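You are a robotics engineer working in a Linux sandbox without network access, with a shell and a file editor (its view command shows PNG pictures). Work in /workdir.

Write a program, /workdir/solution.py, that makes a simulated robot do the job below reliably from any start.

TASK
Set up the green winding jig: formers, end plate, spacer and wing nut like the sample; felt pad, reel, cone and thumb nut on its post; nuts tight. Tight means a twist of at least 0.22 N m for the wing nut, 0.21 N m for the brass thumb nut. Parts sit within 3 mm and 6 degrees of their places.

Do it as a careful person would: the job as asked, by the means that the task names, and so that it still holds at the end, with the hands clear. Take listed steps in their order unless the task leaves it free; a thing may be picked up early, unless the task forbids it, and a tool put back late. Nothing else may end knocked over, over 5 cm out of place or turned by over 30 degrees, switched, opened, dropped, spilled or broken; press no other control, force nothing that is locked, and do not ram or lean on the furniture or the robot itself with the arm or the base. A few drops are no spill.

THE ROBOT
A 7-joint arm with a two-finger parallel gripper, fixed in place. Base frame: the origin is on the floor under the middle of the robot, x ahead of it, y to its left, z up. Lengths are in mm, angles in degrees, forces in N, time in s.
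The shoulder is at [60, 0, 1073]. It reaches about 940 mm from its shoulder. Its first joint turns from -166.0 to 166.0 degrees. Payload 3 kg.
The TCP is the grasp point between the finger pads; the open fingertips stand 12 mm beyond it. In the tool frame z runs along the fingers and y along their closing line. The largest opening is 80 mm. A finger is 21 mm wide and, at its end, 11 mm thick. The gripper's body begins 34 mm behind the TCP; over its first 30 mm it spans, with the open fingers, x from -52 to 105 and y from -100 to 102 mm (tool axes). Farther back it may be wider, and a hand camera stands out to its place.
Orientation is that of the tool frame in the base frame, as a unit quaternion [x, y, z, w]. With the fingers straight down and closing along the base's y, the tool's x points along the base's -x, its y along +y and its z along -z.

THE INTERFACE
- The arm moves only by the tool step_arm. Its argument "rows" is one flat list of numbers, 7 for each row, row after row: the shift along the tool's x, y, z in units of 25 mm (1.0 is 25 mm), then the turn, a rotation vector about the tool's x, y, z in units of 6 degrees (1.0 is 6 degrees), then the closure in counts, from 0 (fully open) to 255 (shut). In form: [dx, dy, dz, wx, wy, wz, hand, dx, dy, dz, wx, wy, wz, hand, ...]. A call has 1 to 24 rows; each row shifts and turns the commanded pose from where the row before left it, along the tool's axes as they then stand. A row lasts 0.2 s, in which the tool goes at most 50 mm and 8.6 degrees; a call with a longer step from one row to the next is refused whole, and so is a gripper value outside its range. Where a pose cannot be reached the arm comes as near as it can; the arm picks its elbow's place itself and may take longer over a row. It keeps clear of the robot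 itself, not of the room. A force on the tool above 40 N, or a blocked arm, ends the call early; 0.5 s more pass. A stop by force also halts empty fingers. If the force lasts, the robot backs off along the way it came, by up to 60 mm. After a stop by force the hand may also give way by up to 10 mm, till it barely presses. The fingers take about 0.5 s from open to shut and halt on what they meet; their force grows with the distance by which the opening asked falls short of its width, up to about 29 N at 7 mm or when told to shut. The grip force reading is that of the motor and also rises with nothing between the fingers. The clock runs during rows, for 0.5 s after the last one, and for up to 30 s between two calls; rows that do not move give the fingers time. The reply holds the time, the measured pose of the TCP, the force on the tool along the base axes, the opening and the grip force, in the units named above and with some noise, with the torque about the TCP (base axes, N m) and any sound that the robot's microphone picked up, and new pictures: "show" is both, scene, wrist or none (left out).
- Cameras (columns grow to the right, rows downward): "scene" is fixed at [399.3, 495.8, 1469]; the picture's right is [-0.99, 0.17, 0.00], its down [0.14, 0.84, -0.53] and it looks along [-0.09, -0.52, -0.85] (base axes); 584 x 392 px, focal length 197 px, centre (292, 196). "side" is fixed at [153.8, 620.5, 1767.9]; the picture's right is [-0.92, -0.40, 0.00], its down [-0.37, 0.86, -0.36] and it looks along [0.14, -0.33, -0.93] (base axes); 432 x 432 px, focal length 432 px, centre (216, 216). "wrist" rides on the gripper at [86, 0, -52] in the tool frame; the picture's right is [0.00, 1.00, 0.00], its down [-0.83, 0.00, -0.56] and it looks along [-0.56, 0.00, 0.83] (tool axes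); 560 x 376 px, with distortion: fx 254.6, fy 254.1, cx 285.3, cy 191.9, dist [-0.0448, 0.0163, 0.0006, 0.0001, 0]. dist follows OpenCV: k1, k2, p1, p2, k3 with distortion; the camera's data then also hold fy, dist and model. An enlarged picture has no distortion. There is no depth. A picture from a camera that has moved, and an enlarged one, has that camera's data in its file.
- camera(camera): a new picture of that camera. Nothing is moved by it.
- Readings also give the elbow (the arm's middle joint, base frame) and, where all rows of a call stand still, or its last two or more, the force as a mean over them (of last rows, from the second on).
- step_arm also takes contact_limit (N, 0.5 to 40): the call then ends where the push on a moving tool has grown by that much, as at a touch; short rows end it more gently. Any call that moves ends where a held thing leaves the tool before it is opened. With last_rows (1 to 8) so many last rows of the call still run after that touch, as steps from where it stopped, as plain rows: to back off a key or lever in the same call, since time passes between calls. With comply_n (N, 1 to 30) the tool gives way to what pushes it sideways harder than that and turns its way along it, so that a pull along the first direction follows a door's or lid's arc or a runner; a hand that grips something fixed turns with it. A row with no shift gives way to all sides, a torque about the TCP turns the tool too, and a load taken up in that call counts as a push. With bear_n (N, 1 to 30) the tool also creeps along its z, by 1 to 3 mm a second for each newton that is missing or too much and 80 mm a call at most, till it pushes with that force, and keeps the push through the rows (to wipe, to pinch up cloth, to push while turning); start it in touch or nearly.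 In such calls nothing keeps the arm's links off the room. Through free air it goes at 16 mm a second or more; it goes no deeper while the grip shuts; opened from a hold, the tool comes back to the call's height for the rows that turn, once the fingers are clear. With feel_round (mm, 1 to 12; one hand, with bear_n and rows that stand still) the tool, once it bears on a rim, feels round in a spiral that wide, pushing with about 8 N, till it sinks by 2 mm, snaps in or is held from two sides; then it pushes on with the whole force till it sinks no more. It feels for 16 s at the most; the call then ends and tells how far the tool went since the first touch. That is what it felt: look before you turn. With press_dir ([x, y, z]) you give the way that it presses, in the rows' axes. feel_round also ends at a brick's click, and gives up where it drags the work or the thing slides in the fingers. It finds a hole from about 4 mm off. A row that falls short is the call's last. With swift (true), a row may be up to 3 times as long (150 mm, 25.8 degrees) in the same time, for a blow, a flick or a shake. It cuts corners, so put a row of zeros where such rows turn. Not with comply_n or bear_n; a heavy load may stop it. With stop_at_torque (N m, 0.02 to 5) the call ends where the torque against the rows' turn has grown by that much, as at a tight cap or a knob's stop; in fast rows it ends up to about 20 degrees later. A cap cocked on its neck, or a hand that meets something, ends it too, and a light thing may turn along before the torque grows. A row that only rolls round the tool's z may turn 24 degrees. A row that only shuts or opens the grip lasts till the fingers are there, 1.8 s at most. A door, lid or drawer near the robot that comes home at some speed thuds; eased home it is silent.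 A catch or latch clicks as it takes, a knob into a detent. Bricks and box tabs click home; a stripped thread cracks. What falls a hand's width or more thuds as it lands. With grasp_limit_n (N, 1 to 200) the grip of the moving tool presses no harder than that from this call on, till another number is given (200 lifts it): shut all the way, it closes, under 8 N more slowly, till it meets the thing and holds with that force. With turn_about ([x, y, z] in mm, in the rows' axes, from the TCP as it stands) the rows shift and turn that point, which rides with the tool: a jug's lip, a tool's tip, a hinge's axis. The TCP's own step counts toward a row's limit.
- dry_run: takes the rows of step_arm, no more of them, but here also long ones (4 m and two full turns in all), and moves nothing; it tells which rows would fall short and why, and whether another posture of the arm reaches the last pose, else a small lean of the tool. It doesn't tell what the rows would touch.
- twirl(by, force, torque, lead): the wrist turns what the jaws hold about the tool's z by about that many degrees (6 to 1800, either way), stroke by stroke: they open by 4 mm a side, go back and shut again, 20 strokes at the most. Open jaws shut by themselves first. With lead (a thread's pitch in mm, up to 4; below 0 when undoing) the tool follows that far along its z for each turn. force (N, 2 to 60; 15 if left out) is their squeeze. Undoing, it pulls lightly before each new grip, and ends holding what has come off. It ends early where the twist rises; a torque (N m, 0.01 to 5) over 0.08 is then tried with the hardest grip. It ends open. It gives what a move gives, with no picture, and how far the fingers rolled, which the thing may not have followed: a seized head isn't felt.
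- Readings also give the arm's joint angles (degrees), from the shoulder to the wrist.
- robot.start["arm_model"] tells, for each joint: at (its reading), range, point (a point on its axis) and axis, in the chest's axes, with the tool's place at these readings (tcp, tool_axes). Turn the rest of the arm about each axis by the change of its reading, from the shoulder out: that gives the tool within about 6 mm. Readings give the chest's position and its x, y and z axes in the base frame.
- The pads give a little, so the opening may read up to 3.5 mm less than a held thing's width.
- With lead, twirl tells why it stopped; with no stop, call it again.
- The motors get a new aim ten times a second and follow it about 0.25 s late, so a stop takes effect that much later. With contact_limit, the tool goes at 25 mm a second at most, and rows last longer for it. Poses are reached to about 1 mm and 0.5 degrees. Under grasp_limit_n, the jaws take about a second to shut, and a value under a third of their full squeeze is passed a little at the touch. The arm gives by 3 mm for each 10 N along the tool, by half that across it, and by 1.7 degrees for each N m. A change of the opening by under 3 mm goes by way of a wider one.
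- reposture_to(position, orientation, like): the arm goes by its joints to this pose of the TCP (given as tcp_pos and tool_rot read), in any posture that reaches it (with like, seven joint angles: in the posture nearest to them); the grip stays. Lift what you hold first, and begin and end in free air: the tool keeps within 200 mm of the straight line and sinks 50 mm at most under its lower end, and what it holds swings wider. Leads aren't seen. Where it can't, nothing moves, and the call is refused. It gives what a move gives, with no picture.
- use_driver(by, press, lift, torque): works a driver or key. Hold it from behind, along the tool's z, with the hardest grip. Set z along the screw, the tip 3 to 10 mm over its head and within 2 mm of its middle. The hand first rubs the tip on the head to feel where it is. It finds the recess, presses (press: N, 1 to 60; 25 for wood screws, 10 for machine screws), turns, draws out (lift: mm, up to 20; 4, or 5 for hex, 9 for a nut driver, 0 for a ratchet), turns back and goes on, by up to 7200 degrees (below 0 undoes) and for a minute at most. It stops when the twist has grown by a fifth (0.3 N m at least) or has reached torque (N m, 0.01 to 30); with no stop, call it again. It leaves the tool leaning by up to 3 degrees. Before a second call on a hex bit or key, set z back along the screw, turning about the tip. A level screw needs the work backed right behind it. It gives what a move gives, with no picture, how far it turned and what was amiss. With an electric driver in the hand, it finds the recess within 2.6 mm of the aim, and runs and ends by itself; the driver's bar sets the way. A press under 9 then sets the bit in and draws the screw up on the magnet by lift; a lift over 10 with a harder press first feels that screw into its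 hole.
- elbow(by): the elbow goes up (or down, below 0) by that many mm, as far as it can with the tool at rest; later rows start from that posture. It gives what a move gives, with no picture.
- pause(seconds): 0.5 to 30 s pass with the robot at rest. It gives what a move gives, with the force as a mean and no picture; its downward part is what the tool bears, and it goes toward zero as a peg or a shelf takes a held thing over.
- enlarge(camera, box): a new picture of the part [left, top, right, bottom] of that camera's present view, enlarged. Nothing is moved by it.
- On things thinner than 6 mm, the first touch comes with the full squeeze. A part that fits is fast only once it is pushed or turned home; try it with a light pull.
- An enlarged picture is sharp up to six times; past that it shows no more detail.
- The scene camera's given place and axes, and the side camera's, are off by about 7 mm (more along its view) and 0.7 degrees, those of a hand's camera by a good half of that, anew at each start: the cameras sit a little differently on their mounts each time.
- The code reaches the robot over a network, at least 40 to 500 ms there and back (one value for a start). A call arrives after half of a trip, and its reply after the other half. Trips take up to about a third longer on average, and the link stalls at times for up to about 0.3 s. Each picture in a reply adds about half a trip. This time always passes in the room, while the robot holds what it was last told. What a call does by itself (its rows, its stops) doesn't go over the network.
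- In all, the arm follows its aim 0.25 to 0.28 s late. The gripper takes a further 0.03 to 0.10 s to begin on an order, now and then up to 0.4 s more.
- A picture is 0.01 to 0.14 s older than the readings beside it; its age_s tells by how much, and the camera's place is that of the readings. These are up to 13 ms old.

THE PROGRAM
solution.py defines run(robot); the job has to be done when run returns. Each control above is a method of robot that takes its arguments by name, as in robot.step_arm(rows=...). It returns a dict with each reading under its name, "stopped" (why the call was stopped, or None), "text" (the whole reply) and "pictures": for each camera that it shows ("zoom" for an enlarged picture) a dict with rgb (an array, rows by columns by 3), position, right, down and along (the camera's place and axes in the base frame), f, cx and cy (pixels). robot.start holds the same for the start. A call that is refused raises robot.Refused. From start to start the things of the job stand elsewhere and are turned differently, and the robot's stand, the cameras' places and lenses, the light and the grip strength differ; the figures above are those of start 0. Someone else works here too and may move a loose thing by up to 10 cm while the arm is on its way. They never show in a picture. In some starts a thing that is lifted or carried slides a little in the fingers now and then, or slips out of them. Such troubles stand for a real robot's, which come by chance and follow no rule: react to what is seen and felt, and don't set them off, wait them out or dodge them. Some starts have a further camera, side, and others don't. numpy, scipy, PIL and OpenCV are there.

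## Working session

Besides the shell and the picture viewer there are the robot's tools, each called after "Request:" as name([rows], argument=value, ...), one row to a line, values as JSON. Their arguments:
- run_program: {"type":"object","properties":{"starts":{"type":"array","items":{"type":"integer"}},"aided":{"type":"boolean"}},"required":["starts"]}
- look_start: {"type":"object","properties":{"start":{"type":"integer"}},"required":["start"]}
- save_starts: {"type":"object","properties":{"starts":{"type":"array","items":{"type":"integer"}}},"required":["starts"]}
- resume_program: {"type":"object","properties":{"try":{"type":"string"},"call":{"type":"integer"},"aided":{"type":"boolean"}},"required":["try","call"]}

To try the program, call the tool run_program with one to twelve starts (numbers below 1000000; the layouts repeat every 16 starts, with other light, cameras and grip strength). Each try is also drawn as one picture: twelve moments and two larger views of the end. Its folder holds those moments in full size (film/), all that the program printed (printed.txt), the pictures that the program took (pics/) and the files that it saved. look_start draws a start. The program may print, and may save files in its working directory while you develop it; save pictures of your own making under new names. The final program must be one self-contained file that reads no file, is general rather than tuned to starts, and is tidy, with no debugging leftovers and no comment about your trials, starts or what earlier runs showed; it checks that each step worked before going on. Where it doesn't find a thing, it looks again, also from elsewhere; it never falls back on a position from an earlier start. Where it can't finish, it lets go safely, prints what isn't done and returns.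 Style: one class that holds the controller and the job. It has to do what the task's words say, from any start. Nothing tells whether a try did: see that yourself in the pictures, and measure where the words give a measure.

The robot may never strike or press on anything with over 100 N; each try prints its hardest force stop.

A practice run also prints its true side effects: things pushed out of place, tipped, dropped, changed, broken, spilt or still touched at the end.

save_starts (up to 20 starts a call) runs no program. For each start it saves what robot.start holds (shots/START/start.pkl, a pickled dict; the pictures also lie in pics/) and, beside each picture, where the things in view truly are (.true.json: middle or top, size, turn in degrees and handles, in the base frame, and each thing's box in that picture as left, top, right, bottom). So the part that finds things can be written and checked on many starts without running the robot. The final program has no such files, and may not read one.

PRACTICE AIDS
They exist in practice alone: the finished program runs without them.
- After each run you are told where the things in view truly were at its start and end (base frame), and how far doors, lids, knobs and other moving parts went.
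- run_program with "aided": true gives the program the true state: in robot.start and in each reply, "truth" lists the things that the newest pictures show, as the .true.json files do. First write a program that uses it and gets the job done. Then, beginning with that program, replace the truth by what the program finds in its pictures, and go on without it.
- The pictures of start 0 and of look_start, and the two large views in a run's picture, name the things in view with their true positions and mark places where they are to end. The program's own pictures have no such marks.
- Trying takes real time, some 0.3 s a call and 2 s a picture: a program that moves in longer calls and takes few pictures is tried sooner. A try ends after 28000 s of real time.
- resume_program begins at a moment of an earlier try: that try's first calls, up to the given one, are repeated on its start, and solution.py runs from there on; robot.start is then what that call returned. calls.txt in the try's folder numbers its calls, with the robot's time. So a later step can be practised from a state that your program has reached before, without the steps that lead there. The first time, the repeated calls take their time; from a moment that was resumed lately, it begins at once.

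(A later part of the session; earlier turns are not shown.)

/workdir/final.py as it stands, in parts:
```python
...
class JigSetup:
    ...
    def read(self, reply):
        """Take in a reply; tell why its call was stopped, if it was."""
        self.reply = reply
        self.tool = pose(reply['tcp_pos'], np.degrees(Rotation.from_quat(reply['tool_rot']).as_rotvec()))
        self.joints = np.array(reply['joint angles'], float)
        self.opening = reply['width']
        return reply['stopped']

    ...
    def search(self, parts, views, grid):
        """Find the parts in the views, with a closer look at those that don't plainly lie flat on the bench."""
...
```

```bash
cd /workdir && cat src/a_geometry.py
```

```text
"""Set up the green winding jig.

The hand camera finds the jig and the parts by fitting solid models to the edges in its pictures.
Lengths are in mm, angles in degrees, forces in N and twists in N m; poses are 4 x 4 matrices.
"""
from functools import lru_cache
from itertools import product, takewhile
from types import SimpleNamespace as Record

import cv2
import numpy as np
from numpy.linalg import inv, norm
from scipy import fft, interpolate, ndimage, optimize
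from scipy.sparse.csgraph import dijkstra
from scipy.spatial.transform import Rotation

X, Y, Z = np.eye(3)


# ---------------------------------------------------------------- poses

def pose(position=(0, 0, 0), rotation=(0, 0, 0)):
    """The pose with this position and rotation vector."""
    matrix = np.eye(4)
    matrix[:3, :3] = cv2.Rodrigues(np.radians(np.asarray(rotation, float)))[0]
    matrix[:3, 3] = position
    return matrix


def spin(rotation):
    return pose(rotation=rotation)


def place_of(frame):
    return frame[:3, 3]


def rotation_of(frame):
    return np.degrees(Rotation.from_matrix(frame[:3, :3]).as_rotvec())


def bearing_of(vector):
    return np.degrees(np.arctan2(vector[1], vector[0]))


def yaw_of(frame):
    return bearing_of(frame[:3, 0])


def tilt_of(frame):
    return np.degrees(np.arccos(np.clip(frame[2, 2], -1, 1)))


def lean_of(tool):
    """How far a tool that points down is turned about its closing line; above 0 its camera is raised."""
    return np.degrees(np.arctan2(tool[2, 0], -tool[2, 2]))


def raised(frame, height):
    return pose(height * Z) @ frame


def backed(tool, distance):
    """The tool's pose drawn back, as straight up as the plane of its jaws allows."""
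    return pose(distance * unit(Z - tool[2, 1] * tool[:3, 1])) @ tool


def moved(frame, points):
    return np.asarray(points, float) @ frame[:3, :3].T + frame[:3, 3]


def unit(vectors):
    return vectors / (norm(vectors, axis=-1, keepdims=True) + 1e-12)


def wrapped(degrees, period=360):
    return (degrees + period / 2) % period - period / 2


def is_near(frame, other, distance, angle):
    change = inv(frame) @ other
    return norm(place_of(change)) < distance and norm(rotation_of(change)) < angle


def pointing_down(position, yaw, lean=0):
    """The tool's pose with the fingers down and the camera toward yaw."""
    return pose(position, yaw * Z) @ spin(180 * X) @ spin(lean * Y)


# ---------------------------------------------------------------- models

def oval(radius, z, half_length=None):
    """A level circle, or an oval with straight sides along x."""
    t = (np.arange(32) + .5) * np.pi / 16
    stretch = 0 if half_length is None else half_length - radius
    x, y = radius / np.cos(np.pi / 32) * np.array([np.cos(t), np.sin(t)])
    return np.column_stack([x + stretch * np.sign(x), y, 0 * t + z])


def oblong(x0, x1, y0, y1, z):
    return np.array([[x0, y0, z], [x1, y0, z], [x1, y1, z], [x0, y1, z]], float)


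def disc(radius, z0, z1, half_length=None, x=0, y=0):
    return tuple(oval(radius, z, half_length) + (x, y, 0) for z in (z0, z1))


def block(x0, x1, y0, y1, z0, z1):
    return oblong(x0, x1, y0, y1, z0), oblong(x0, x1, y0, y1, z1)


def model(solids, mouths=(), spacing=2.):
    """Edge samples and face planes of convex solids, each given by two rings of corners.

    A mouth is the rim of a hole, with the normal of the face that it lies in.
    """
    edges, planes = [], []
    for low, high in solids:
        middle = (low.mean(0) + high.mean(0)) / 2
        cap = unit(np.cross(low[1] - low[0], low[2] - low[1]))
        cap *= np.sign(cap @ (high[0] - low[0]))
        sides = unit(np.cross(np.roll(low, -1, 0) - low, high - low))
        sides *= np.sign(((low - middle) * sides).sum(1))[:, None]
        normals = np.vstack([sides, -cap, cap])
        planes.append((normals, (normals * np.vstack([low, low[0], high[0]])).sum(1)))
        for i in range(len(low)):
            edges += [(low[i - 1], low[i], sides[i - 1], -cap), (high[i - 1], high[i], sides[i - 1], cap),
                      (low[i], high[i], sides[i - 1], sides[i])]
    edges += [(rim[i - 1], rim[i], normal, normal) for rim, normal in mouths for i in range(len(rim))]
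    samples = []
    for start, end, left, right in edges:
        count = int(np.ceil(norm(end - start) / spacing))
        sharp = left is right or left @ right < .85
        samples += [[*start + (end - start) * (i + .5) / count, *(end - start) / count, *left, *right, sharp]
                    for i in range(count)]
    samples = np.array(samples)
    corners = np.vstack([np.vstack(solid) for solid in solids] + [rim for rim, _ in mouths])
    middle = (corners.min(0) + corners.max(0)) / 2
    return Record(points=samples[:, :3], steps=samples[:, 3:6], left=samples[:, 6:9], right=samples[:, 9:12],
                  sharp=samples[:, 12] > 0, solids=solids, planes=planes, corners=corners, middle=middle,
                  radius=norm(corners - middle, axis=1).max())


def hidden(shape, points, eye, slack=.25):
    """Which points the shape hides from the eye (all in the shape's frame)."""
    behind = np.zeros(len(points), bool)
    for normals, offsets in shape.planes:
        depth = offsets - slack - points @ normals.T
        rate = (eye - points) @ normals.T
        crossing = depth / np.where(np.abs(rate) < 1e-9, 1e-9, rate)
        enters = np.where(rate <= -1e-9, crossing, 0).max(1)
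        leaves = np.where(rate > -1e-9, crossing, 1).min(1)
        behind |= np.maximum(enters, 0) < np.minimum(leaves, 1)
    return behind


def outline(shape, frame, eye, screens=()):
    """The edge samples of a shape that show from the eye; screens are (shape, pose) in front of it."""
    own_eye = moved(inv(frame), eye)
    sight = own_eye - shape.points
    left, right = (sight * shape.left).sum(1) > 0, (sight * shape.right).sum(1) > 0
    shown = np.flatnonzero(np.where(shape.sharp, left | right, left != right))
    shown = shown[~hidden(shape, shape.points[shown], own_eye)]
    for screen, screen_frame in screens:
        into = inv(screen_frame)
        shown = shown[~hidden(screen, moved(into @ frame, shape.points[shown]), moved(into, eye))]
    return shape.points[shown], shape.steps[shown]


def skin(solids, spacing):
    """Points all over the faces of six-sided solids."""
    points = []
    for low, high in solids:
        edges = low[1] - low[0], low[3] - low[0], high[0] - low[0]
        shares = np.array(list(product(*[np.linspace(0, 1, int(norm(edge) / spacing) + 2) for edge in edges])))
        u, v, w = shares[(shares % 1 == 0).any(1)].T[..., None]
        a, b, c, d = low[:, None] + w * (high - low)[:, None]
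        points.append((1 - v) * (a + u * (b - a)) + v * (d + u * (c - d)))
    return np.vstack(points)


def ball(radius, spacing, centre=(0, 0, 0)):
    """Points spread evenly over a sphere."""
    heights = np.linspace(-1, 1, int(4 * np.pi * (radius / spacing) ** 2))
    ring = np.sqrt(1 - heights ** 2) * np.exp(2.4j * np.arange(len(heights)))
    return radius * np.column_stack([ring.real, ring.imag, heights]) + centre


def fingers(opening):
    """The solids of the fingers, in the tool frame."""
    def section(side, inner, outer, z):
        return oblong(-10.5, 10.5, side * (opening / 2 + inner), side * (opening / 2 + outer), z)
    links = [((0, 12, -4), (0, 11, 12)), ((6, 26, -22), (5, 14, -4)), ((6, 27, -34), (6, 26, -22))]
    return [(section(side, *back), section(side, *front)) for side in (-1, 1) for back, front in links]


@lru_cache
def finger_skin(opening):
    return skin(fingers(opening), 3.5)


def make_part(name, solids, hole, colour, width, grip, **more):
    """A part stands on z = 0; the pads take it across its width at the height grip.

    face is the height of the top round its hole, period the turn after which it looks the same (0 if round),
    sink how far it dips into the part below, tip_height the lowest that the fingertips may reach beside it,
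    flat half the length of its straight sides, turns and slides the ways to take it,
    and, for a nut, stroke how far to turn it at a time, tight the least twist and firm the one to aim for.
    """
    traits = dict(face=solids[-1][1][0, 2], period=0, reversible=False, sink=0, tip_height=1.5, flat=0,
                  turns=range(0, 360, 15), slides=(0, -6, 6), stroke=0)
    part = Record(name=name, colour=colour, width=width, grip=grip, frame=None, last_place=None, mounted=False,
                  tried=[], **{**traits, **more})
    part.shape = model(solids, [(hole + part.face * Z, Z), (hole, -Z)], spacing=2.5 if width > 30 else 1.5)
    return part


def make_stacks():
    """The parts for the spindle, as on the sample, and those for the post, each from the bottom up.

    leeway is how far above its seat a part may be left on its pin, for the next part to press it down.
    """
    slot = oblong(-8.35, 8.35, -4.35, 4.35, 0)
    oblong_grips = dict(period=180, flat=17, slides=(0, -14, 14),
                        turns=[side + skew for side in (0, 180) for skew in range(-24, 25, 12)])
    wing = np.array([[5.3, 0, 8.5], [13.5, 0, 17.5], [17.6, 0, 16.3], [18.4, 0, 11], [11.5, 0, 3.5], [8, 0, 2.5]])
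    wings = [(wing * [side, 1, 1] - 1.7 * Y, wing * [side, 1, 1] + 1.7 * Y) for side in (-1, 1)]
    sizes = {'largest': (38, 58), 'large': (34, 53), 'small': (30, 48), 'smallest': (26, 43)}
    spindle = [
        *[make_part(f'{size} former', [disc(radius, 0, 2, length), disc(radius - 10, 2, 15, length - 10)], slot,
                    'wood', 2 * radius - 20, 9.5, tip_height=4, **oblong_grips)
          for size, (radius, length) in sizes.items()],
        make_part('end plate', [disc(23, 0, 10, 40)], slot, 'brown', 46, 5, reversible=True, **oblong_grips),
        make_part('spacer', [disc(10.7, 0, 16)], oval(5.2, 0), 'grey', 22, 8, reversible=True, tip_height=3),
        make_part('wing nut', [*wings, disc(7.9, 0, 8.5)], oval(4.7, 0), 'grey', 16, 6, period=180,
                  turns=range(0, 360, 90), stroke=180, tight=.22, firm=.38)]
    post = [
        make_part('felt pad', [disc(22.15, 1, 7)], oval(5, 0), 'red', 44, 4, face=8, reversible=True),
        make_part('reel', [disc(27, 0, 2.5), disc(23.7, 2.5, 41.5), disc(27, 41.5, 44)], oval(6.9, 0), 'grey', 54, 38,
                  reversible=True),
        make_part('cone', [(oval(5.25, 0), oval(6.75, 6)), disc(14, 6, 16)], oval(4.9, 0), 'black', 28, 11,
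                  sink=6, tip_height=7),
        make_part('thumb nut', [disc(8.5, 0, 4), disc(14, 4, 14)], oval(5.1, 0), 'brass', 30, 10,
                  tip_height=5.5, stroke=132, tight=.21, firm=.44)]
    for pin, stack in ((SPINDLE, spindle), (POST, post)):
        height = pin.seat
        for part in stack:
            part.pin, part.seat = pin, height - part.sink
            height = part.seat + part.face
            out_of_reach = pin.tip - PALM - part.seat - max(part.grip, part.tip_height + FINGERTIP)
            part.leeway = 3 if part.stroke else 5.5 + max(out_of_reach, 0)
    return spindle, post


def attitudes(part, tilts):
    """The ways that the part may lie with these tilts, as poses that put its middle on the origin."""
    return [spin(azimuth * Z) @ spin(tilt * Y) @ spin(turn * Z) @ pose(-part.shape.middle)
            for tilt in tilts
            for azimuth in np.linspace(0, 360, max(1, round(20 * np.sin(np.radians(tilt)))), endpoint=False)
            for turn in range(0, part.period or 1, 30 if tilt % 180 else 10)]


def overturned(part, frame):
    return frame @ pose(part.shape.middle, 180 * X) @ pose(-part.shape.middle)


def squared(part, frame):
    """The pose made level if it nearly is, with the choices that the part's symmetry leaves made one way."""
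    attitude = frame @ spin(180 * X) if part.reversible and frame[2, 2] < 0 else frame
    axis, tilt = attitude[:3, 2], tilt_of(attitude)
    if np.radians(tilt) * part.shape.radius < 2.3:
        attitude = spin(yaw_of(frame) * Z)
    elif not part.period:
        attitude = spin(bearing_of(axis) * Z) @ spin(tilt * Y)
    return pose(moved(frame, part.shape.middle), rotation_of(attitude)) @ pose(-part.shape.middle)


BASE_HEIGHT = 12
SPINDLE = Record(x=49.5, seat=52, tip=150)
POST = Record(x=-70.5, seat=20, tip=94.5)
JIG = model([block(-106.6, 106.6, -54.4, 54.4, 0, 12), block(-15, 25, -15, 15, 12, 36),
             disc(28, 12, 44.5, x=SPINDLE.x), disc(35.7, 44.5, SPINDLE.seat, x=SPINDLE.x),
             block(SPINDLE.x - 3.75, SPINDLE.x + 3.75, -7.8, 7.8, SPINDLE.seat, 120.3),
             disc(3.8, 120.3, SPINDLE.tip, x=SPINDLE.x),
             disc(23.8, 12, POST.seat, x=POST.x), disc(3.9, POST.seat, POST.tip, x=POST.x),
             *[disc(5.2, 12, 14, x=x, y=y) for x in (-97.4, 97.4) for y in (-44.9, 44.9)]], spacing=4)
THREAD_PITCH, NUT_ENTRY = 1.25, 4.5
USUAL_BENCH = 760
COLOURS = [  # the ranges of brightness, red over green and blue over green, where the bench has 1
    ('wood', (.35, 2), (1.1, 1.45), (.52, .82)), ('brown', (.15, 1), (1.28, 2.1), (.66, 1.02)),
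    ('brass', (.12, 2), (.95, 1.5), (.1, .62)), ('brass', (.6, 2), (1.06, 1.19), (.62, .78)),
    ('black', (0, .52), (.84, 1.16), (.84, 1.16)), ('grey', (.2, 3), (.88, 1.14), (.86, 1.14)),
    ('red', (.15, 1), (2, 6), (.6, 1.3))]

SHOULDER = np.array([60., 0, 1073])
CAMERA = pose((86, 0, -52), -34.2 * Y) @ spin(90 * Z)
FINGERTIP, PALM = 12, 34
BODY_SKIN = np.vstack([
    skin([(oblong(-31, 31, -101, 101, -75), oblong(-27, 27, -101, 101, -PALM)), block(-52, -30, -30, 30, -100, -44),
          block(30, 92, -18, 18, -100, -46), block(92, 106, -18, 18, -100, -54)], 6),
    skin([block(-52, 52, -52, 52, -250, -100)], 12), *[ball(54, 7, (0, y, -86)) for y in (-53, 0, 53)]])
WRIST_SKIN = ball(63, 10)
LEAN_LIMITS = (-33, 40)
TRAVEL_HEIGHT, HOVER = 245, 46
MARGINS = np.array([0, 1.5, 3, 6, 12, 24])


def body_of(tool):
    """Points all over the hand's body and the wrist, which bulges to one side of the forearm."""
    forearm = unit((place_of(tool) - SHOULDER) * (1, 1, 0)) - 1.1 * Z
    side = unit(np.cross(tool[:3, 2], forearm))
    wrist = moved(tool, -207 * Z) - 88 * np.cross(side, tool[:3, 2]) + WRIST_SKIN
    return np.vstack([moved(tool, BODY_SKIN), wrist, wrist - 88 * side])
```

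```bash
cd /workdir && ls runs/055_start82 | head -80; python3 sm.py runs/055_start82 | head -120
```

```text
calls.txt
film
film.png
log.txt
pics
printed.txt
solution.py
state_cone_407.pkl
state_end_plate_225.pkl
state_felt_pad_338.pkl
state_large_former_157.pkl
state_largest_former_143.pkl
state_reel_374.pkl
state_small_former_172.pkl
state_smallest_former_191.pkl
state_spacer_243.pkl
state_wing_nut_280.pkl
state_wing_nut_566.pkl
state_wing_nut_596.pkl
v001.pkl
v002.pkl
v003.pkl
v004.pkl
v005.pkl
v006.pkl
v007.pkl
v008.pkl
v009.pkl
v010.pkl
v011.pkl
v012.pkl
v013.pkl
v014.pkl
v015.pkl
v016.pkl
v017.pkl
v018.pkl
v019.pkl
v020.pkl
v021.pkl
v022.pkl
v023.pkl
v024.pkl
v025.pkl
v026.pkl
v027.pkl
v028.pkl
v029.pkl
v030.pkl
v031.pkl
v032.pkl
v033.pkl
v034.pkl
v035.pkl
v036.pkl
v037.pkl
v038.pkl
v039.pkl
v040.pkl
v041.pkl
v042.pkl
v043.pkl
v044.pkl
v045.pkl
v046.pkl
v047.pkl
v048.pkl
v049.pkl
v050.pkl
v051.pkl
v052.pkl
v053.pkl
v054.pkl
v055.pkl
v056.pkl
v057.pkl
v058.pkl
v059.pkl
v060.pkl
v061.pkl
start82 survey X X x |clear PICKFAIL(cone) x find FORCE PICKFAIL(cone) PICKFAIL(cone) PICKFAIL(cone) p(thumbnut) x set_down p(endplate) x set_down |largeforme p |largeforme p |smallforme p f |smallforme p DROP put_on_pin-FAIL find p |endplate p f |space p DROP put_on_pin-FAIL find p f |wingnut p run_down |feltpad p x set_down p f |reel p x set_down p |cone PICKFAIL p DROP set_down x find PICKFAIL x find PICKFAIL x find PICKFAIL PICKFAIL x find FORCE PICKFAIL PICKFAIL PICKFAIL FORCE PICKFAIL FORCE PICKFAIL PICKFAIL PICKFAIL FORCE PICKFAIL ||T wingnut |wingnut |wingnut END real 1821 cpu 229
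```

```bash
cd /workdir && grep -n "install cone" runs/055_start82/log.txt; awk '/> install cone/{f=1} f' runs/055_start82/log.txt | grep -E "> (pick_up|choose|set_down|lower|find|examine|put_on|draw)|< (pick_up|choose|lower|examine|look_again)|STOPTEXT" | cut -c1-230 | head -110
```

```text
1690:     > install cone 
       > pick_up cone 
         > choose cone array <generator object JigSetup.grasps at 0x7f59cc598040> 
         < choose {tool=<869.8 84.3 780.8 y-28.6 t15.0> hold=<-17.0 0.7 6.7 y89.5 t90.1> span=29.53 opening=43.53 cost=65.92} cpu 3.7 real 1177
         < look_again [{frame=<855.6 93.3 774.2 y-28.7 t89.9> support=0.77 evidence=62.35} view94] cpu 0.1 real 1188
         > lower <870.0 84.2 780.8 y-28.6 t15.0> 
             STOPTEXT stopped in row 15: the force on the tool changed by as much as was asked; the commanded pose now lies on the row's line, as far along as the tool got
             STOPTEXT stopped in row 3: the force on the tool changed by as much as was asked; the commanded pose now lies on the row's line, as far along as the tool got
         < lower 10.19 cpu 0.0 real 1194
       < pick_up False cpu 3.9 real 1194
       > pick_up cone 
         > choose cone array <generator object JigSetup.grasps at 0x7f59cc598040> 
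         < choose {tool=<859.5 88.3 788.0 y156.5 t31.5> hold=<3.4 -4.7 14.0 y-107.0 t100.1> span=37.61 opening=51.61 cost=70.24} cpu 5.7 real 1200
         < look_again [{frame=<854.9 93.7 774.2 y-28.7 t89.9> support=0.93 evidence=106.84} view95] cpu 0.1 real 1216
         > lower <858.8 88.7 788.0 y156.5 t31.5> 
             STOPTEXT stopped in row 16: the force on the tool changed by as much as was asked; the commanded pose now lies on the row's line, as far along as the tool got
             STOPTEXT stopped in row 1: the force on the tool changed by as much as was asked; the commanded pose now lies on the row's line, as far along as the tool got
         < lower 1.87 cpu 0.0 real 1221
       < pick_up True cpu 6.0 real 1223
       > set_down  
             STOPTEXT stopped in row 8: the held thing left the tool; the commanded pose is now the measured one
       > find cone 
         > examine_stacks cone [] 
         < examine_stacks None cpu 0.0 real 1230
           > examine cone [868.1, 86.9, 760.2] 
           < examine True cpu 4.1 real 1264
       > pick_up cone 
         > choose cone array <generator object JigSetup.grasps at 0x7f59cc598040> 
         < choose {tool=<862.5 89.9 788.0 y153.9 t31.5> hold=<3.4 -4.7 14.1 y-107.3 t100.4> span=37.59 opening=51.59 cost=70.94} cpu 3.9 real 1268
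         < look_again [{frame=<857.9 95.3 774.2 y-31.3 t89.7> support=0.93 evidence=106.52} view103] cpu 0.1 real 1278
         > lower <861.6 90.1 788.0 y153.9 t31.5> 
             STOPTEXT stopped in row 16: the force on the tool changed by as much as was asked; the commanded pose now lies on the row's line, as far along as the tool got
             STOPTEXT stopped in row 1: the force on the tool changed by as much as was asked; the commanded pose now lies on the row's line, as far along as the tool got
         < lower 1.97 cpu 0.0 real 1283
       < pick_up False cpu 4.1 real 1287
       > find cone 
         > examine_stacks cone [] 
         < examine_stacks None cpu 0.0 real 1287
           > examine cone [869.9, 102.8, 760.2] 
           < examine True cpu 4.4 real 1313
       > pick_up cone 
         > choose cone array <generator object JigSetup.grasps at 0x7f59cc598040> 
         < choose {tool=<862.4 102.9 786.6 y-17.6 t30.0> hold=<-5.0 4.5 11.8 y89.7 t90.2> span=37.03 opening=51.03 cost=76.67} cpu 4.7 real 1318
         < look_again [{frame=<858.4 106.6 774.2 y-17.7 t89.8> support=0.81 evidence=69.55} view109] cpu 0.0 real 1334
         > lower <862.6 103.2 786.6 y-17.6 t30.0> 
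             STOPTEXT stopped in row 15: the force on the tool changed by as much as was asked; the commanded pose now lies on the row's line, as far along as the tool got
             STOPTEXT stopped in row 1: the force on the tool changed by as much as was asked; the commanded pose now lies on the row's line, as far along as the tool got
         < lower 2.09 cpu 0.0 real 1339
       < pick_up False cpu 4.8 real 1343
       > find cone 
         > examine_stacks cone [] 
         < examine_stacks None cpu 0.0 real 1343
           > examine cone [873.4, 115.6, 760.2] 
           < examine True cpu 3.9 real 1368
       > pick_up cone 
         > choose cone array <generator object JigSetup.grasps at 0x7f59cc598040> 
         < choose {tool=<865.8 116.0 777.1 y165.5 t10.0> hold=<4.8 -0.0 2.1 y0.0 t80.1> span=28.00 opening=35.00 cost=51.12} cpu 4.6 real 1373
         < look_again [{frame=<860.6 117.5 774.2 y-14.5 t89.9> support=0.86 evidence=107.35} view115] cpu 0.1 real 1384
         > lower <864.9 116.4 777.1 y165.5 t10.0> 
             STOPTEXT stopped in row 11: the force on the tool changed by as much as was asked; the commanded pose now lies on the row's line, as far along as the tool got
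             STOPTEXT stopped in row 2: the force on the tool changed by as much as was asked; the commanded pose now lies on the row's line, as far along as the tool got
         < lower 17.88 cpu 0.0 real 1390
       < pick_up False cpu 4.8 real 1390
       > pick_up cone 
         > choose cone array <generator object JigSetup.grasps at 0x7f59cc598040> 
         < choose {tool=<870.1 113.0 788.0 y160.5 t31.5> hold=<12.4 -5.2 11.0 y-73.4 t80.1> span=38.52 opening=52.52 cost=59.99} cpu 4.6 real 1395
         < look_again [{frame=<860.7 117.4 774.2 y-14.5 t89.9> support=0.84 evidence=103.24} view116] cpu 0.1 real 1415
         > lower <870.2 112.9 788.0 y160.5 t31.5> 
             STOPTEXT stopped in row 13: the force on the tool changed by as much as was asked; the commanded pose now lies on the row's line, as far along as the tool got
             STOPTEXT stopped in row 1: the force on the tool changed by as much as was asked; the commanded pose now lies on the row's line, as far along as the tool got
         < lower 1.87 cpu 0.0 real 1420
       < pick_up False cpu 4.8 real 1424
       > find cone 
         > examine_stacks cone [] 
         < examine_stacks None cpu 0.0 real 1424
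           > examine cone [875.7, 115.9, 760.2] 
           < examine True cpu 4.9 real 1454
       > pick_up cone 
         > choose cone array <generator object JigSetup.grasps at 0x7f59cc598040> 
         < choose {tool=<867.5 117.1 784.6 y-22.4 t42.3> hold=<-9.4 2.9 5.2 y157.3 t50.2> span=33.89 opening=47.89 cost=73.01} cpu 5.8 real 1460
           STOPTEXT stopped in row 4: the arm was blocked (forearm on something outside); the commanded pose is now the measured one
       < pick_up False cpu 5.9 real 1484
       > pick_up cone 
         > choose cone array <generator object JigSetup.grasps at 0x7f59cc598040> 
         < choose {tool=<873.4 116.8 783.6 y-4.9 t24.8> hold=<-12.2 -1.5 5.5 y-141.7 t70.2> span=31.08 opening=38.08 cost=79.36} cpu 4.0 real 1488
         < look_again [{frame=<864.0 117.6 774.2 y-10.2 t89.8> support=0.73 evidence=58.21} view122] cpu 0.0 real 1500
         > lower <873.7 116.8 783.6 y-4.9 t24.8> 
             STOPTEXT stopped in row 8: the force on the tool changed by as much as was asked; the commanded pose now lies on the row's line, as far along as the tool got
             STOPTEXT stopped in row 3: the force on the tool changed by as much as was asked; the commanded pose now lies on the row's line, as far along as the tool got
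         < lower 19.12 cpu 0.0 real 1505
       < pick_up False cpu 4.1 real 1505
       > pick_up cone 
         > choose cone array <generator object JigSetup.grasps at 0x7f59cc598040> 
         < choose {tool=<867.8 116.9 784.5 y160.3 t35.9> hold=<8.6 -2.6 6.3 y-26.3 t57.2> span=33.37 opening=47.37 cost=85.02} cpu 5.0 real 1510
         < look_again [{frame=<863.7 117.8 774.2 y-10.2 t89.8> support=0.85 evidence=120.02} view123] cpu 0.1 real 1530
         > lower <867.5 117.1 784.5 y160.3 t35.9> 
             STOPTEXT stopped in row 11: the force on the tool changed by as much as was asked; the commanded pose now lies on the row's line, as far along as the tool got
             STOPTEXT stopped in row 2: the force on the tool changed by as much as was asked; the commanded pose now lies on the row's line, as far along as the tool got
         < lower 65.43 cpu 0.0 real 1539
       < pick_up False cpu 5.2 real 1539
       > pick_up cone 
         > choose cone array <generator object JigSetup.grasps at 0x7f59cc598040> 
         < choose {tool=<867.6 116.7 784.6 y4.7 t132.1> hold=<-9.9 -3.1 4.0 y-159.5 t44.2> span=34.24 opening=48.24 cost=92.40} cpu 6.6 real 1546
         < look_again [{frame=<863.8 117.5 774.2 y-10.2 t89.8> support=0.94 evidence=89.73} view124] cpu 0.1 real 1576
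         > lower <867.6 116.4 784.6 y4.7 t132.1> 
             STOPTEXT stopped in row 4: the arm was blocked (forearm on something outside); the commanded pose is now the measured one
         < lower 94.73 cpu 0.0 real 1581
       < pick_up False cpu 6.8 real 1581
       > pick_up cone 
         > choose cone array <generator object JigSetup.grasps at 0x7f59cc598040> 
         < choose {tool=<867.6 117.0 784.6 y-22.4 t42.3> hold=<-9.4 2.9 5.2 y157.3 t50.2> span=33.89 opening=47.89 cost=93.01} cpu 6.7 real 1588
```

View /workdir/runs/055_start82/film.png

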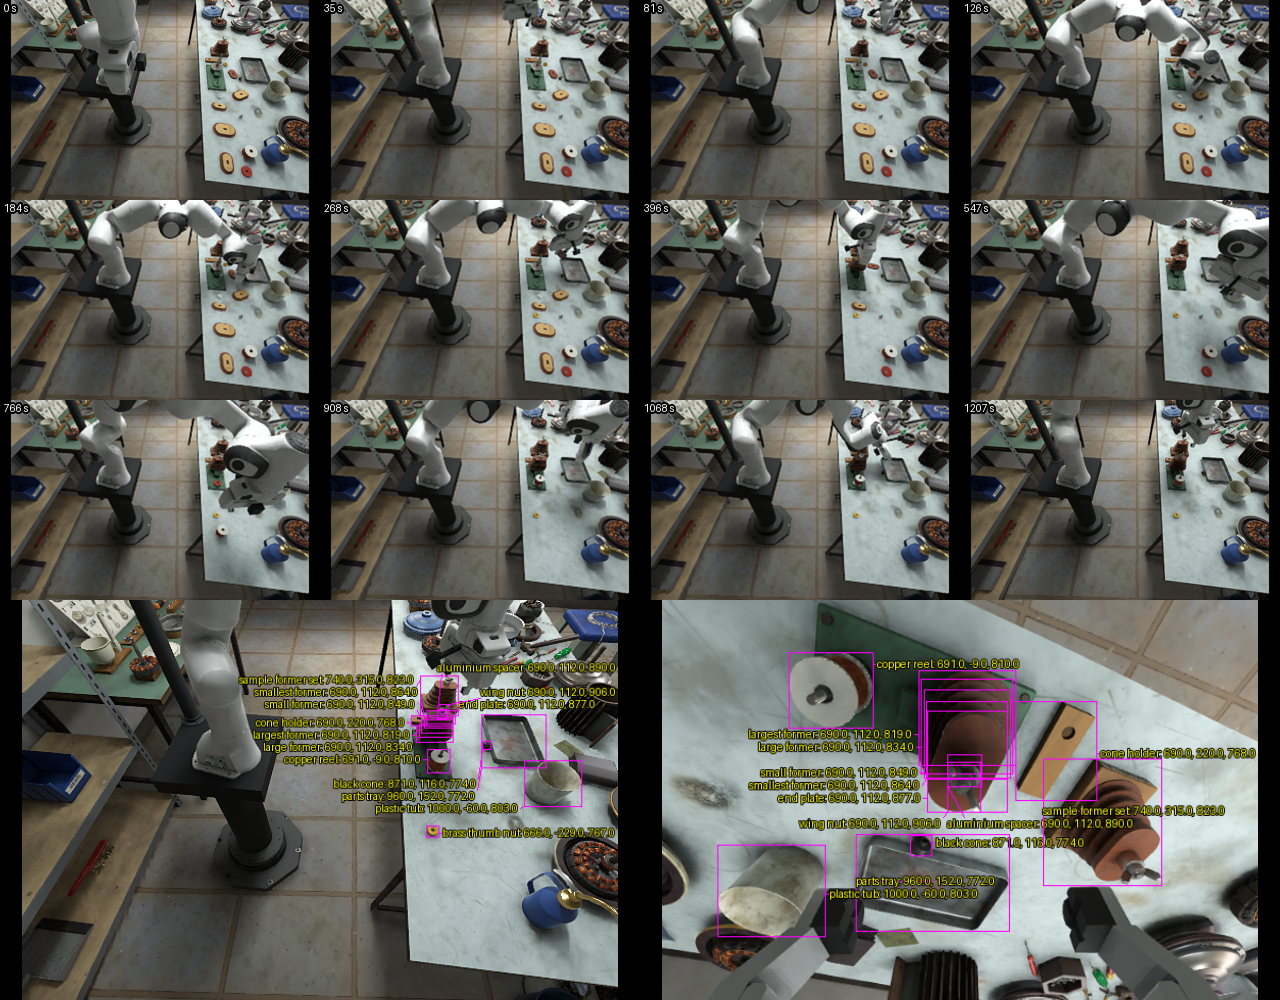

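```bash
cd /workdir && cat vv.py | head -30; awk '/> clear_the_way/{f=1} f' runs/055_start82/log.txt | grep -E "> (pick_up|set_down|lower|find|examine|put_on|draw)|< (pick_up|choose|lower|examine|look_again)|STOPTEXT" | cut -c1-200 | head -48; python3 vv.py 055_82:94 95 100 101 102 115 116 122
```

```text
# vv.py dir:n dir:n ... -> tmp/vv.png   (dir like 025_0)
exec(open('/workdir/off.py').read())
ims=[]; d=None
for a in sys.argv[1:]:
    if ':' in a: d,a=a.split(':'); d='/workdir/runs/'+d.replace('_','_start')
    if a.endswith('.png'): im=cv2.imread(d+'/'+a)
    else: im=draw(load('%s/v%03d.pkl'%(d,int(a)))['view'],[])
    im=cv2.resize(im,(int(im.shape[1]*300/im.shape[0]),300),interpolation=cv2.INTER_AREA)
    cv2.putText(im,d.split('start')[-1]+':'+a,(4,18),0,.6,(0,255,255),2); ims.append(im)
W=max(i.shape[1] for i in ims); C=3 if len(ims)!=4 and len(ims)!=8 else (2 if len(ims)==4 else 4)
ims=[np.pad(i,((0,0),(0,W-i.shape[1]),(0,0))) for i in ims]
while len(ims)%C: ims.append(0*ims[0])
cv2.imwrite('/workdir/tmp/vv.png',np.vstack([np.hstack(ims[i:i+C]) for i in range(0,len(ims),C)]))
         < choose {tool=<791.5 -413.8 798.2 y163.9 t20.0> hold=<13.0 0.0 35.7 y75.9 t20.0> span=54.23 opening=68.23 cost=5.44} cpu 4.0 real 173
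         < choose {tool=<791.5 -413.8 798.2 y163.9 t20.0> hold=<13.0 0.0 35.7 y75.9 t20.0> span=54.23 opening=68.23 cost=5.44} cpu 4.9 real 182
       > pick_up cone 
         < choose {tool=<846.0 58.7 786.6 y-36.8 t30.0> hold=<-11.0 4.5 11.8 y89.6 t90.2> span=37.03 opening=51.03 cost=37.46} cpu 1.8 real 185
         < look_again [{frame=<838.8 66.6 774.2 y-36.9 t89.8> support=0.92 evidence=86.81} view30] cpu 0.1 real 206
         > lower <846.4 58.4 786.6 y-36.8 t30.0> 
             STOPTEXT stopped in row 10: the force on the tool changed by as much as was asked; the commanded pose now lies on the row's line, as far along as the tool got
             STOPTEXT stopped in row 1: the force on the tool changed by as much as was asked; the commanded pose now lies on the row's line, as far along as the tool got
         < lower 1.99 cpu 0.0 real 211
       < pick_up False cpu 1.9 real 215
       > find cone 
         > examine_stacks cone [] 
         < examine_stacks None cpu 0.0 real 215
           > examine cone [864.3, 86.1, 760.2] 
           < examine True cpu 4.0 real 251
       > pick_up cone 
         < choose {tool=<861.8 87.0 784.6 y-40.9 t42.3> hold=<-13.1 1.9 2.4 y157.3 t50.1> span=31.97 opening=45.97 cost=70.77} cpu 2.7 real 257
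         < look_again [{frame=<854.7 91.8 774.2 y-28.7 t89.9> support=0.90 evidence=86.03} view37] cpu 0.1 real 270
         > lower <861.7 87.0 784.6 y-40.9 t42.3> 
             STOPTEXT stopped in row 11: the arm was blocked (hand on something outside); the commanded pose is now the measured one
         < lower 10.98 cpu 0.0 real 273
       < pick_up False cpu 2.8 real 273
       > pick_up cone 
         < choose {tool=<863.2 85.9 782.4 y148.8 t18.0> hold=<11.6 -1.1 6.3 y-57.4 t80.1> span=30.38 opening=44.38 cost=71.55} cpu 2.8 real 276
         < look_again [{frame=<854.0 91.9 774.2 y-28.7 t89.9> support=0.92 evidence=119.67} view38] cpu 0.1 real 287
         > lower <862.6 86.1 782.4 y148.8 t18.0> 
             STOPTEXT stopped in row 13: the force on the tool changed by as much as was asked; the commanded pose now lies on the row's line, as far along as the tool got
             STOPTEXT stopped in row 2: the force on the tool changed by as much as was asked; the commanded pose now lies on the row's line, as far along as the tool got
         < lower 7.80 cpu 0.0 real 293
       < pick_up False cpu 2.9 real 293
       > pick_up cone 
         < choose {tool=<857.7 90.4 783.6 y156.7 t24.8> hold=<6.9 2.0 7.3 y38.2 t70.1> span=32.11 opening=46.11 cost=71.23} cpu 2.8 real 296
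         < look_again [{frame=<855.4 93.4 774.2 y-28.7 t89.9> support=0.88 evidence=115.18} view39] cpu 0.1 real 307
         > lower <859.1 91.9 783.6 y156.7 t24.8> 
             STOPTEXT stopped in row 14: the force on the tool changed by as much as was asked; the commanded pose now lies on the row's line, as far along as the tool got
             STOPTEXT stopped in row 2: the force on the tool changed by as much as was asked; the commanded pose now lies on the row's line, as far along as the tool got
         < lower 22.02 cpu 0.0 real 314
       < pick_up False cpu 3.0 real 314
         < choose {tool=<798.5 -221.0 773.7 y-132.8 t0.0> hold=<0.0 0.0 13.5 y-0.0 t0.0> span=15.80 opening=29.80 cost=0.00} cpu 0.1 real 314
         < choose {tool=<798.5 -221.0 773.7 y-132.8 t0.0> hold=<0.0 0.0 13.5 y-0.0 t0.0> span=15.80 opening=29.80 cost=0.00} cpu 0.1 real 314
         < choose {tool=<697.1 -97.1 775.2 y-104.8 t0.0> hold=<0.0 -0.0 15.0 y165.0 t0.0> span=21.49 opening=35.49 cost=0.00} cpu 0.3 real 314
         < choose {tool=<697.1 -97.1 775.2 y-104.8 t0.0> hold=<0.0 -0.0 15.0 y165.0 t0.0> span=21.49 opening=35.49 cost=0.00} cpu 0.3 real 315
         < choose {tool=<691.4 -467.6 776.2 y77.4 t0.0> hold=<0.0 0.0 16.0 y-0.0 t0.0> span=44.83 opening=58.83 cost=2.73} cpu 0.1 real 315
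         < choose {tool=<691.4 -467.6 776.2 y77.4 t0.0> hold=<0.0 0.0 16.0 y-0.0 t0.0> span=44.83 opening=58.83 cost=2.73} cpu 0.1 real 315
         < choose {tool=<689.6 -165.2 776.2 y173.4 t0.0> hold=<0.0 0.0 16.0 y-0.0 t0.0> span=32.00 opening=46.00 cost=0.44} cpu 0.1 real 315
         < choose {tool=<689.6 -165.2 776.2 y173.4 t0.0> hold=<0.0 0.0 16.0 y-0.0 t0.0> span=32.00 opening=46.00 cost=0.44} cpu 0.1 real 316
         < choose {tool=<825.5 -69.0 776.2 y-149.1 t0.0> hold=<0.0 -0.0 16.0 y-0.0 t0.0> span=48.00 opening=62.00 cost=0.44} cpu 0.1 real 316
         < choose {tool=<825.5 -69.0 776.2 y-149.1 t0.0> hold=<0.0 -0.0 16.0 y-0.0 t0.0> span=48.00 opening=62.00 cost=0.44} cpu 0.1 real 316
```

View /workdir/tmp/vv.png

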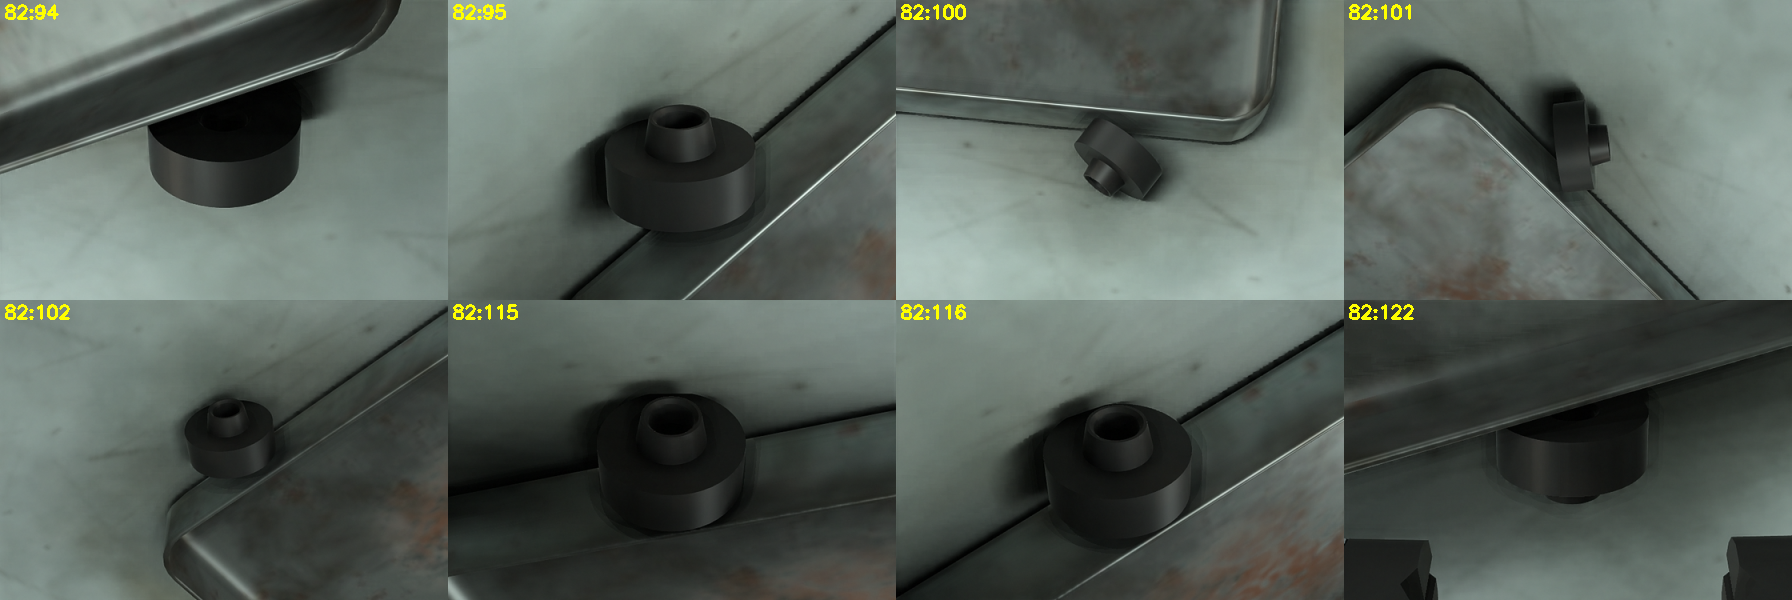

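```bash
cd /workdir && cp -r src src_v4 && cat ed.py && grep -n "def sample\|def cells\|def carve\|def make_grid" -A14 src/b_pictures.py | head -110; grep -h "< choose" runs/055_start*/log.txt runs/048_start*/log.txt runs/047_start*/log.txt | sed 's/.*cost=\([0-9.]*\).*/\1/' | awk '{b=int($1/10)*10; h[b]++} END{for(k in h) print k,h[k]}' | sort -n
```

```text
def sub(path, old, new, count=1):
    path='/workdir/src/'+path if '/' not in path else path
    s=open(path).read()
    assert s.count(old)>=1, (path, old[:60])
    open(path,'w').write(s.replace(old,new,count))
def between(path, a, b, new):
    path='/workdir/src/'+path if '/' not in path else path
    s=open(path).read(); i=s.index(a); j=s.index(b,i) if b else len(s)
    open(path,'w').write(s[:i]+new+s[j:])
A,B,C,D,E,Z='a_geometry.py b_pictures.py c_arm.py d_find.py e_handle.py z_dev.py'.split()
24:def sample(image, spots):
25-    spots = np.asarray(spots, np.float32)
26-    return cv2.remap(image, spots.reshape(len(spots), -1, 2), None, cv2.INTER_LINEAR).reshape(
27-        spots.shape[:-1] + image.shape[2:])
28-
29-
30:def make_grid(frame, size, cell):
31-    """A level grid of (columns, rows) cells centred on the frame; matrix takes a cell to the base frame."""
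32-    corner = pose((-(size[0] // 2) * cell, -(size[1] // 2) * cell, 0))
33-    return Record(matrix=frame @ corner @ np.diag([cell, cell, 1, 1]), size=tuple(size), cell=cell)
34-
35-
36:def cells(grid, points):
37-    return moved(inv(grid.matrix), points)[..., :2]
38-
39-
40-def rectify(view, image, grid, height=0):
41-    """One of the view's images laid onto the grid's plane, raised by height; 0 where it doesn't show."""
42-    homography = view.lens @ (inv(view.frame) @ grid.matrix @ pose(height * Z))[:3, [0, 1, 3]]
43-    flat = cv2.warpPerspective(image, homography, grid.size, flags=cv2.INTER_LINEAR | cv2.WARP_INVERSE_MAP)
44-    across, down, depth = homography[2]
45-    flat[across * np.arange(grid.size[0]) <= -depth - down * np.arange(grid.size[1])[:, None]] = 0
46-    return flat
47-
48-
49-def edge_field(view, grid, height=0):
50-    """Edges on the grid as complex numbers with twice the gradient's angle, and where the view shows the grid."""
--
286:def carve(views, grid, things):
287-    """The heights of whatever else than the known things hides the bench in the views, and where the bench is."""
288-    levels = np.arange(0, 220, 6)
289-    seen, free = np.zeros((2, len(levels), *grid.size[::-1]), np.uint8)
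290-    for view in views:
291-        unknown = np.ones(view.clear.shape, np.uint8)
292-        for shape, frame in things:
293-            for solid in shape.solids:
294-                cover(unknown, pixels(view.lens, view.frame, moved(frame, np.vstack(solid))), 0)
295-        gap = cv2.distanceTransform(unknown, cv2.DIST_L2, 3)
296-        rgb = cv2.GaussianBlur(view.rgb, (0, 0), 1) + .02
297-        brightness = rgb.mean(2)
298-        neutral = np.ptp(rgb, axis=2) < .11 * brightness
299-        plain = (gap < 3) | neutral & ((gap < 10) | (brightness > .62 * np.percentile(brightness[neutral], 75)))
300-        verdict = view.clear * (1 + cv2.morphologyEx(plain.astype(np.uint8), cv2.MORPH_CLOSE, np.ones((3, 3))))
0 1160
10 22
20 11
30 4
40 7
50 8
60 1
70 8
80 1
90 5
```

```bash
cd /workdir && cat > tmp/hc.py <<'EOF'
import glob,re
for d in sorted(glob.glob('runs/0[345]*_start*/log.txt')):
    L=open(d).read().split('\n'); cur=None
    for l in L:
        s=l.strip()
        if s.startswith('> pick_up'): cur=[s[10:].strip(),None]
        elif cur and s.startswith('< choose') and cur[1] is None:
            m=re.search(r'tool=(<.*?>).*cost=([0-9.]+)',s); cur[1]=(float(m.group(2)),m.group(1)) if m else (-1,'')
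        elif cur and s.startswith('< pick_up'):
            if cur[1] and (cur[1][0]>25 or cur[1][0]<0) and '055_start82' not in d: print(d.split('/')[1],cur,s.split()[2])
            cur=None
EOF
python3 tmp/hc.py | cut -c1-140 | tail -70
```

```text
047_start130 ['thumb nut', (26.31, '<773.2 182.4 780.0 y147.1 t20.0>')] True
047_start137 ['cone', (37.18, '<474.6 596.8 779.2 y28.7 t0.0>')] True
048_start146 ['thumb nut', (25.02, '<771.4 184.2 781.0 y-31.1 t20.0>')] True
```

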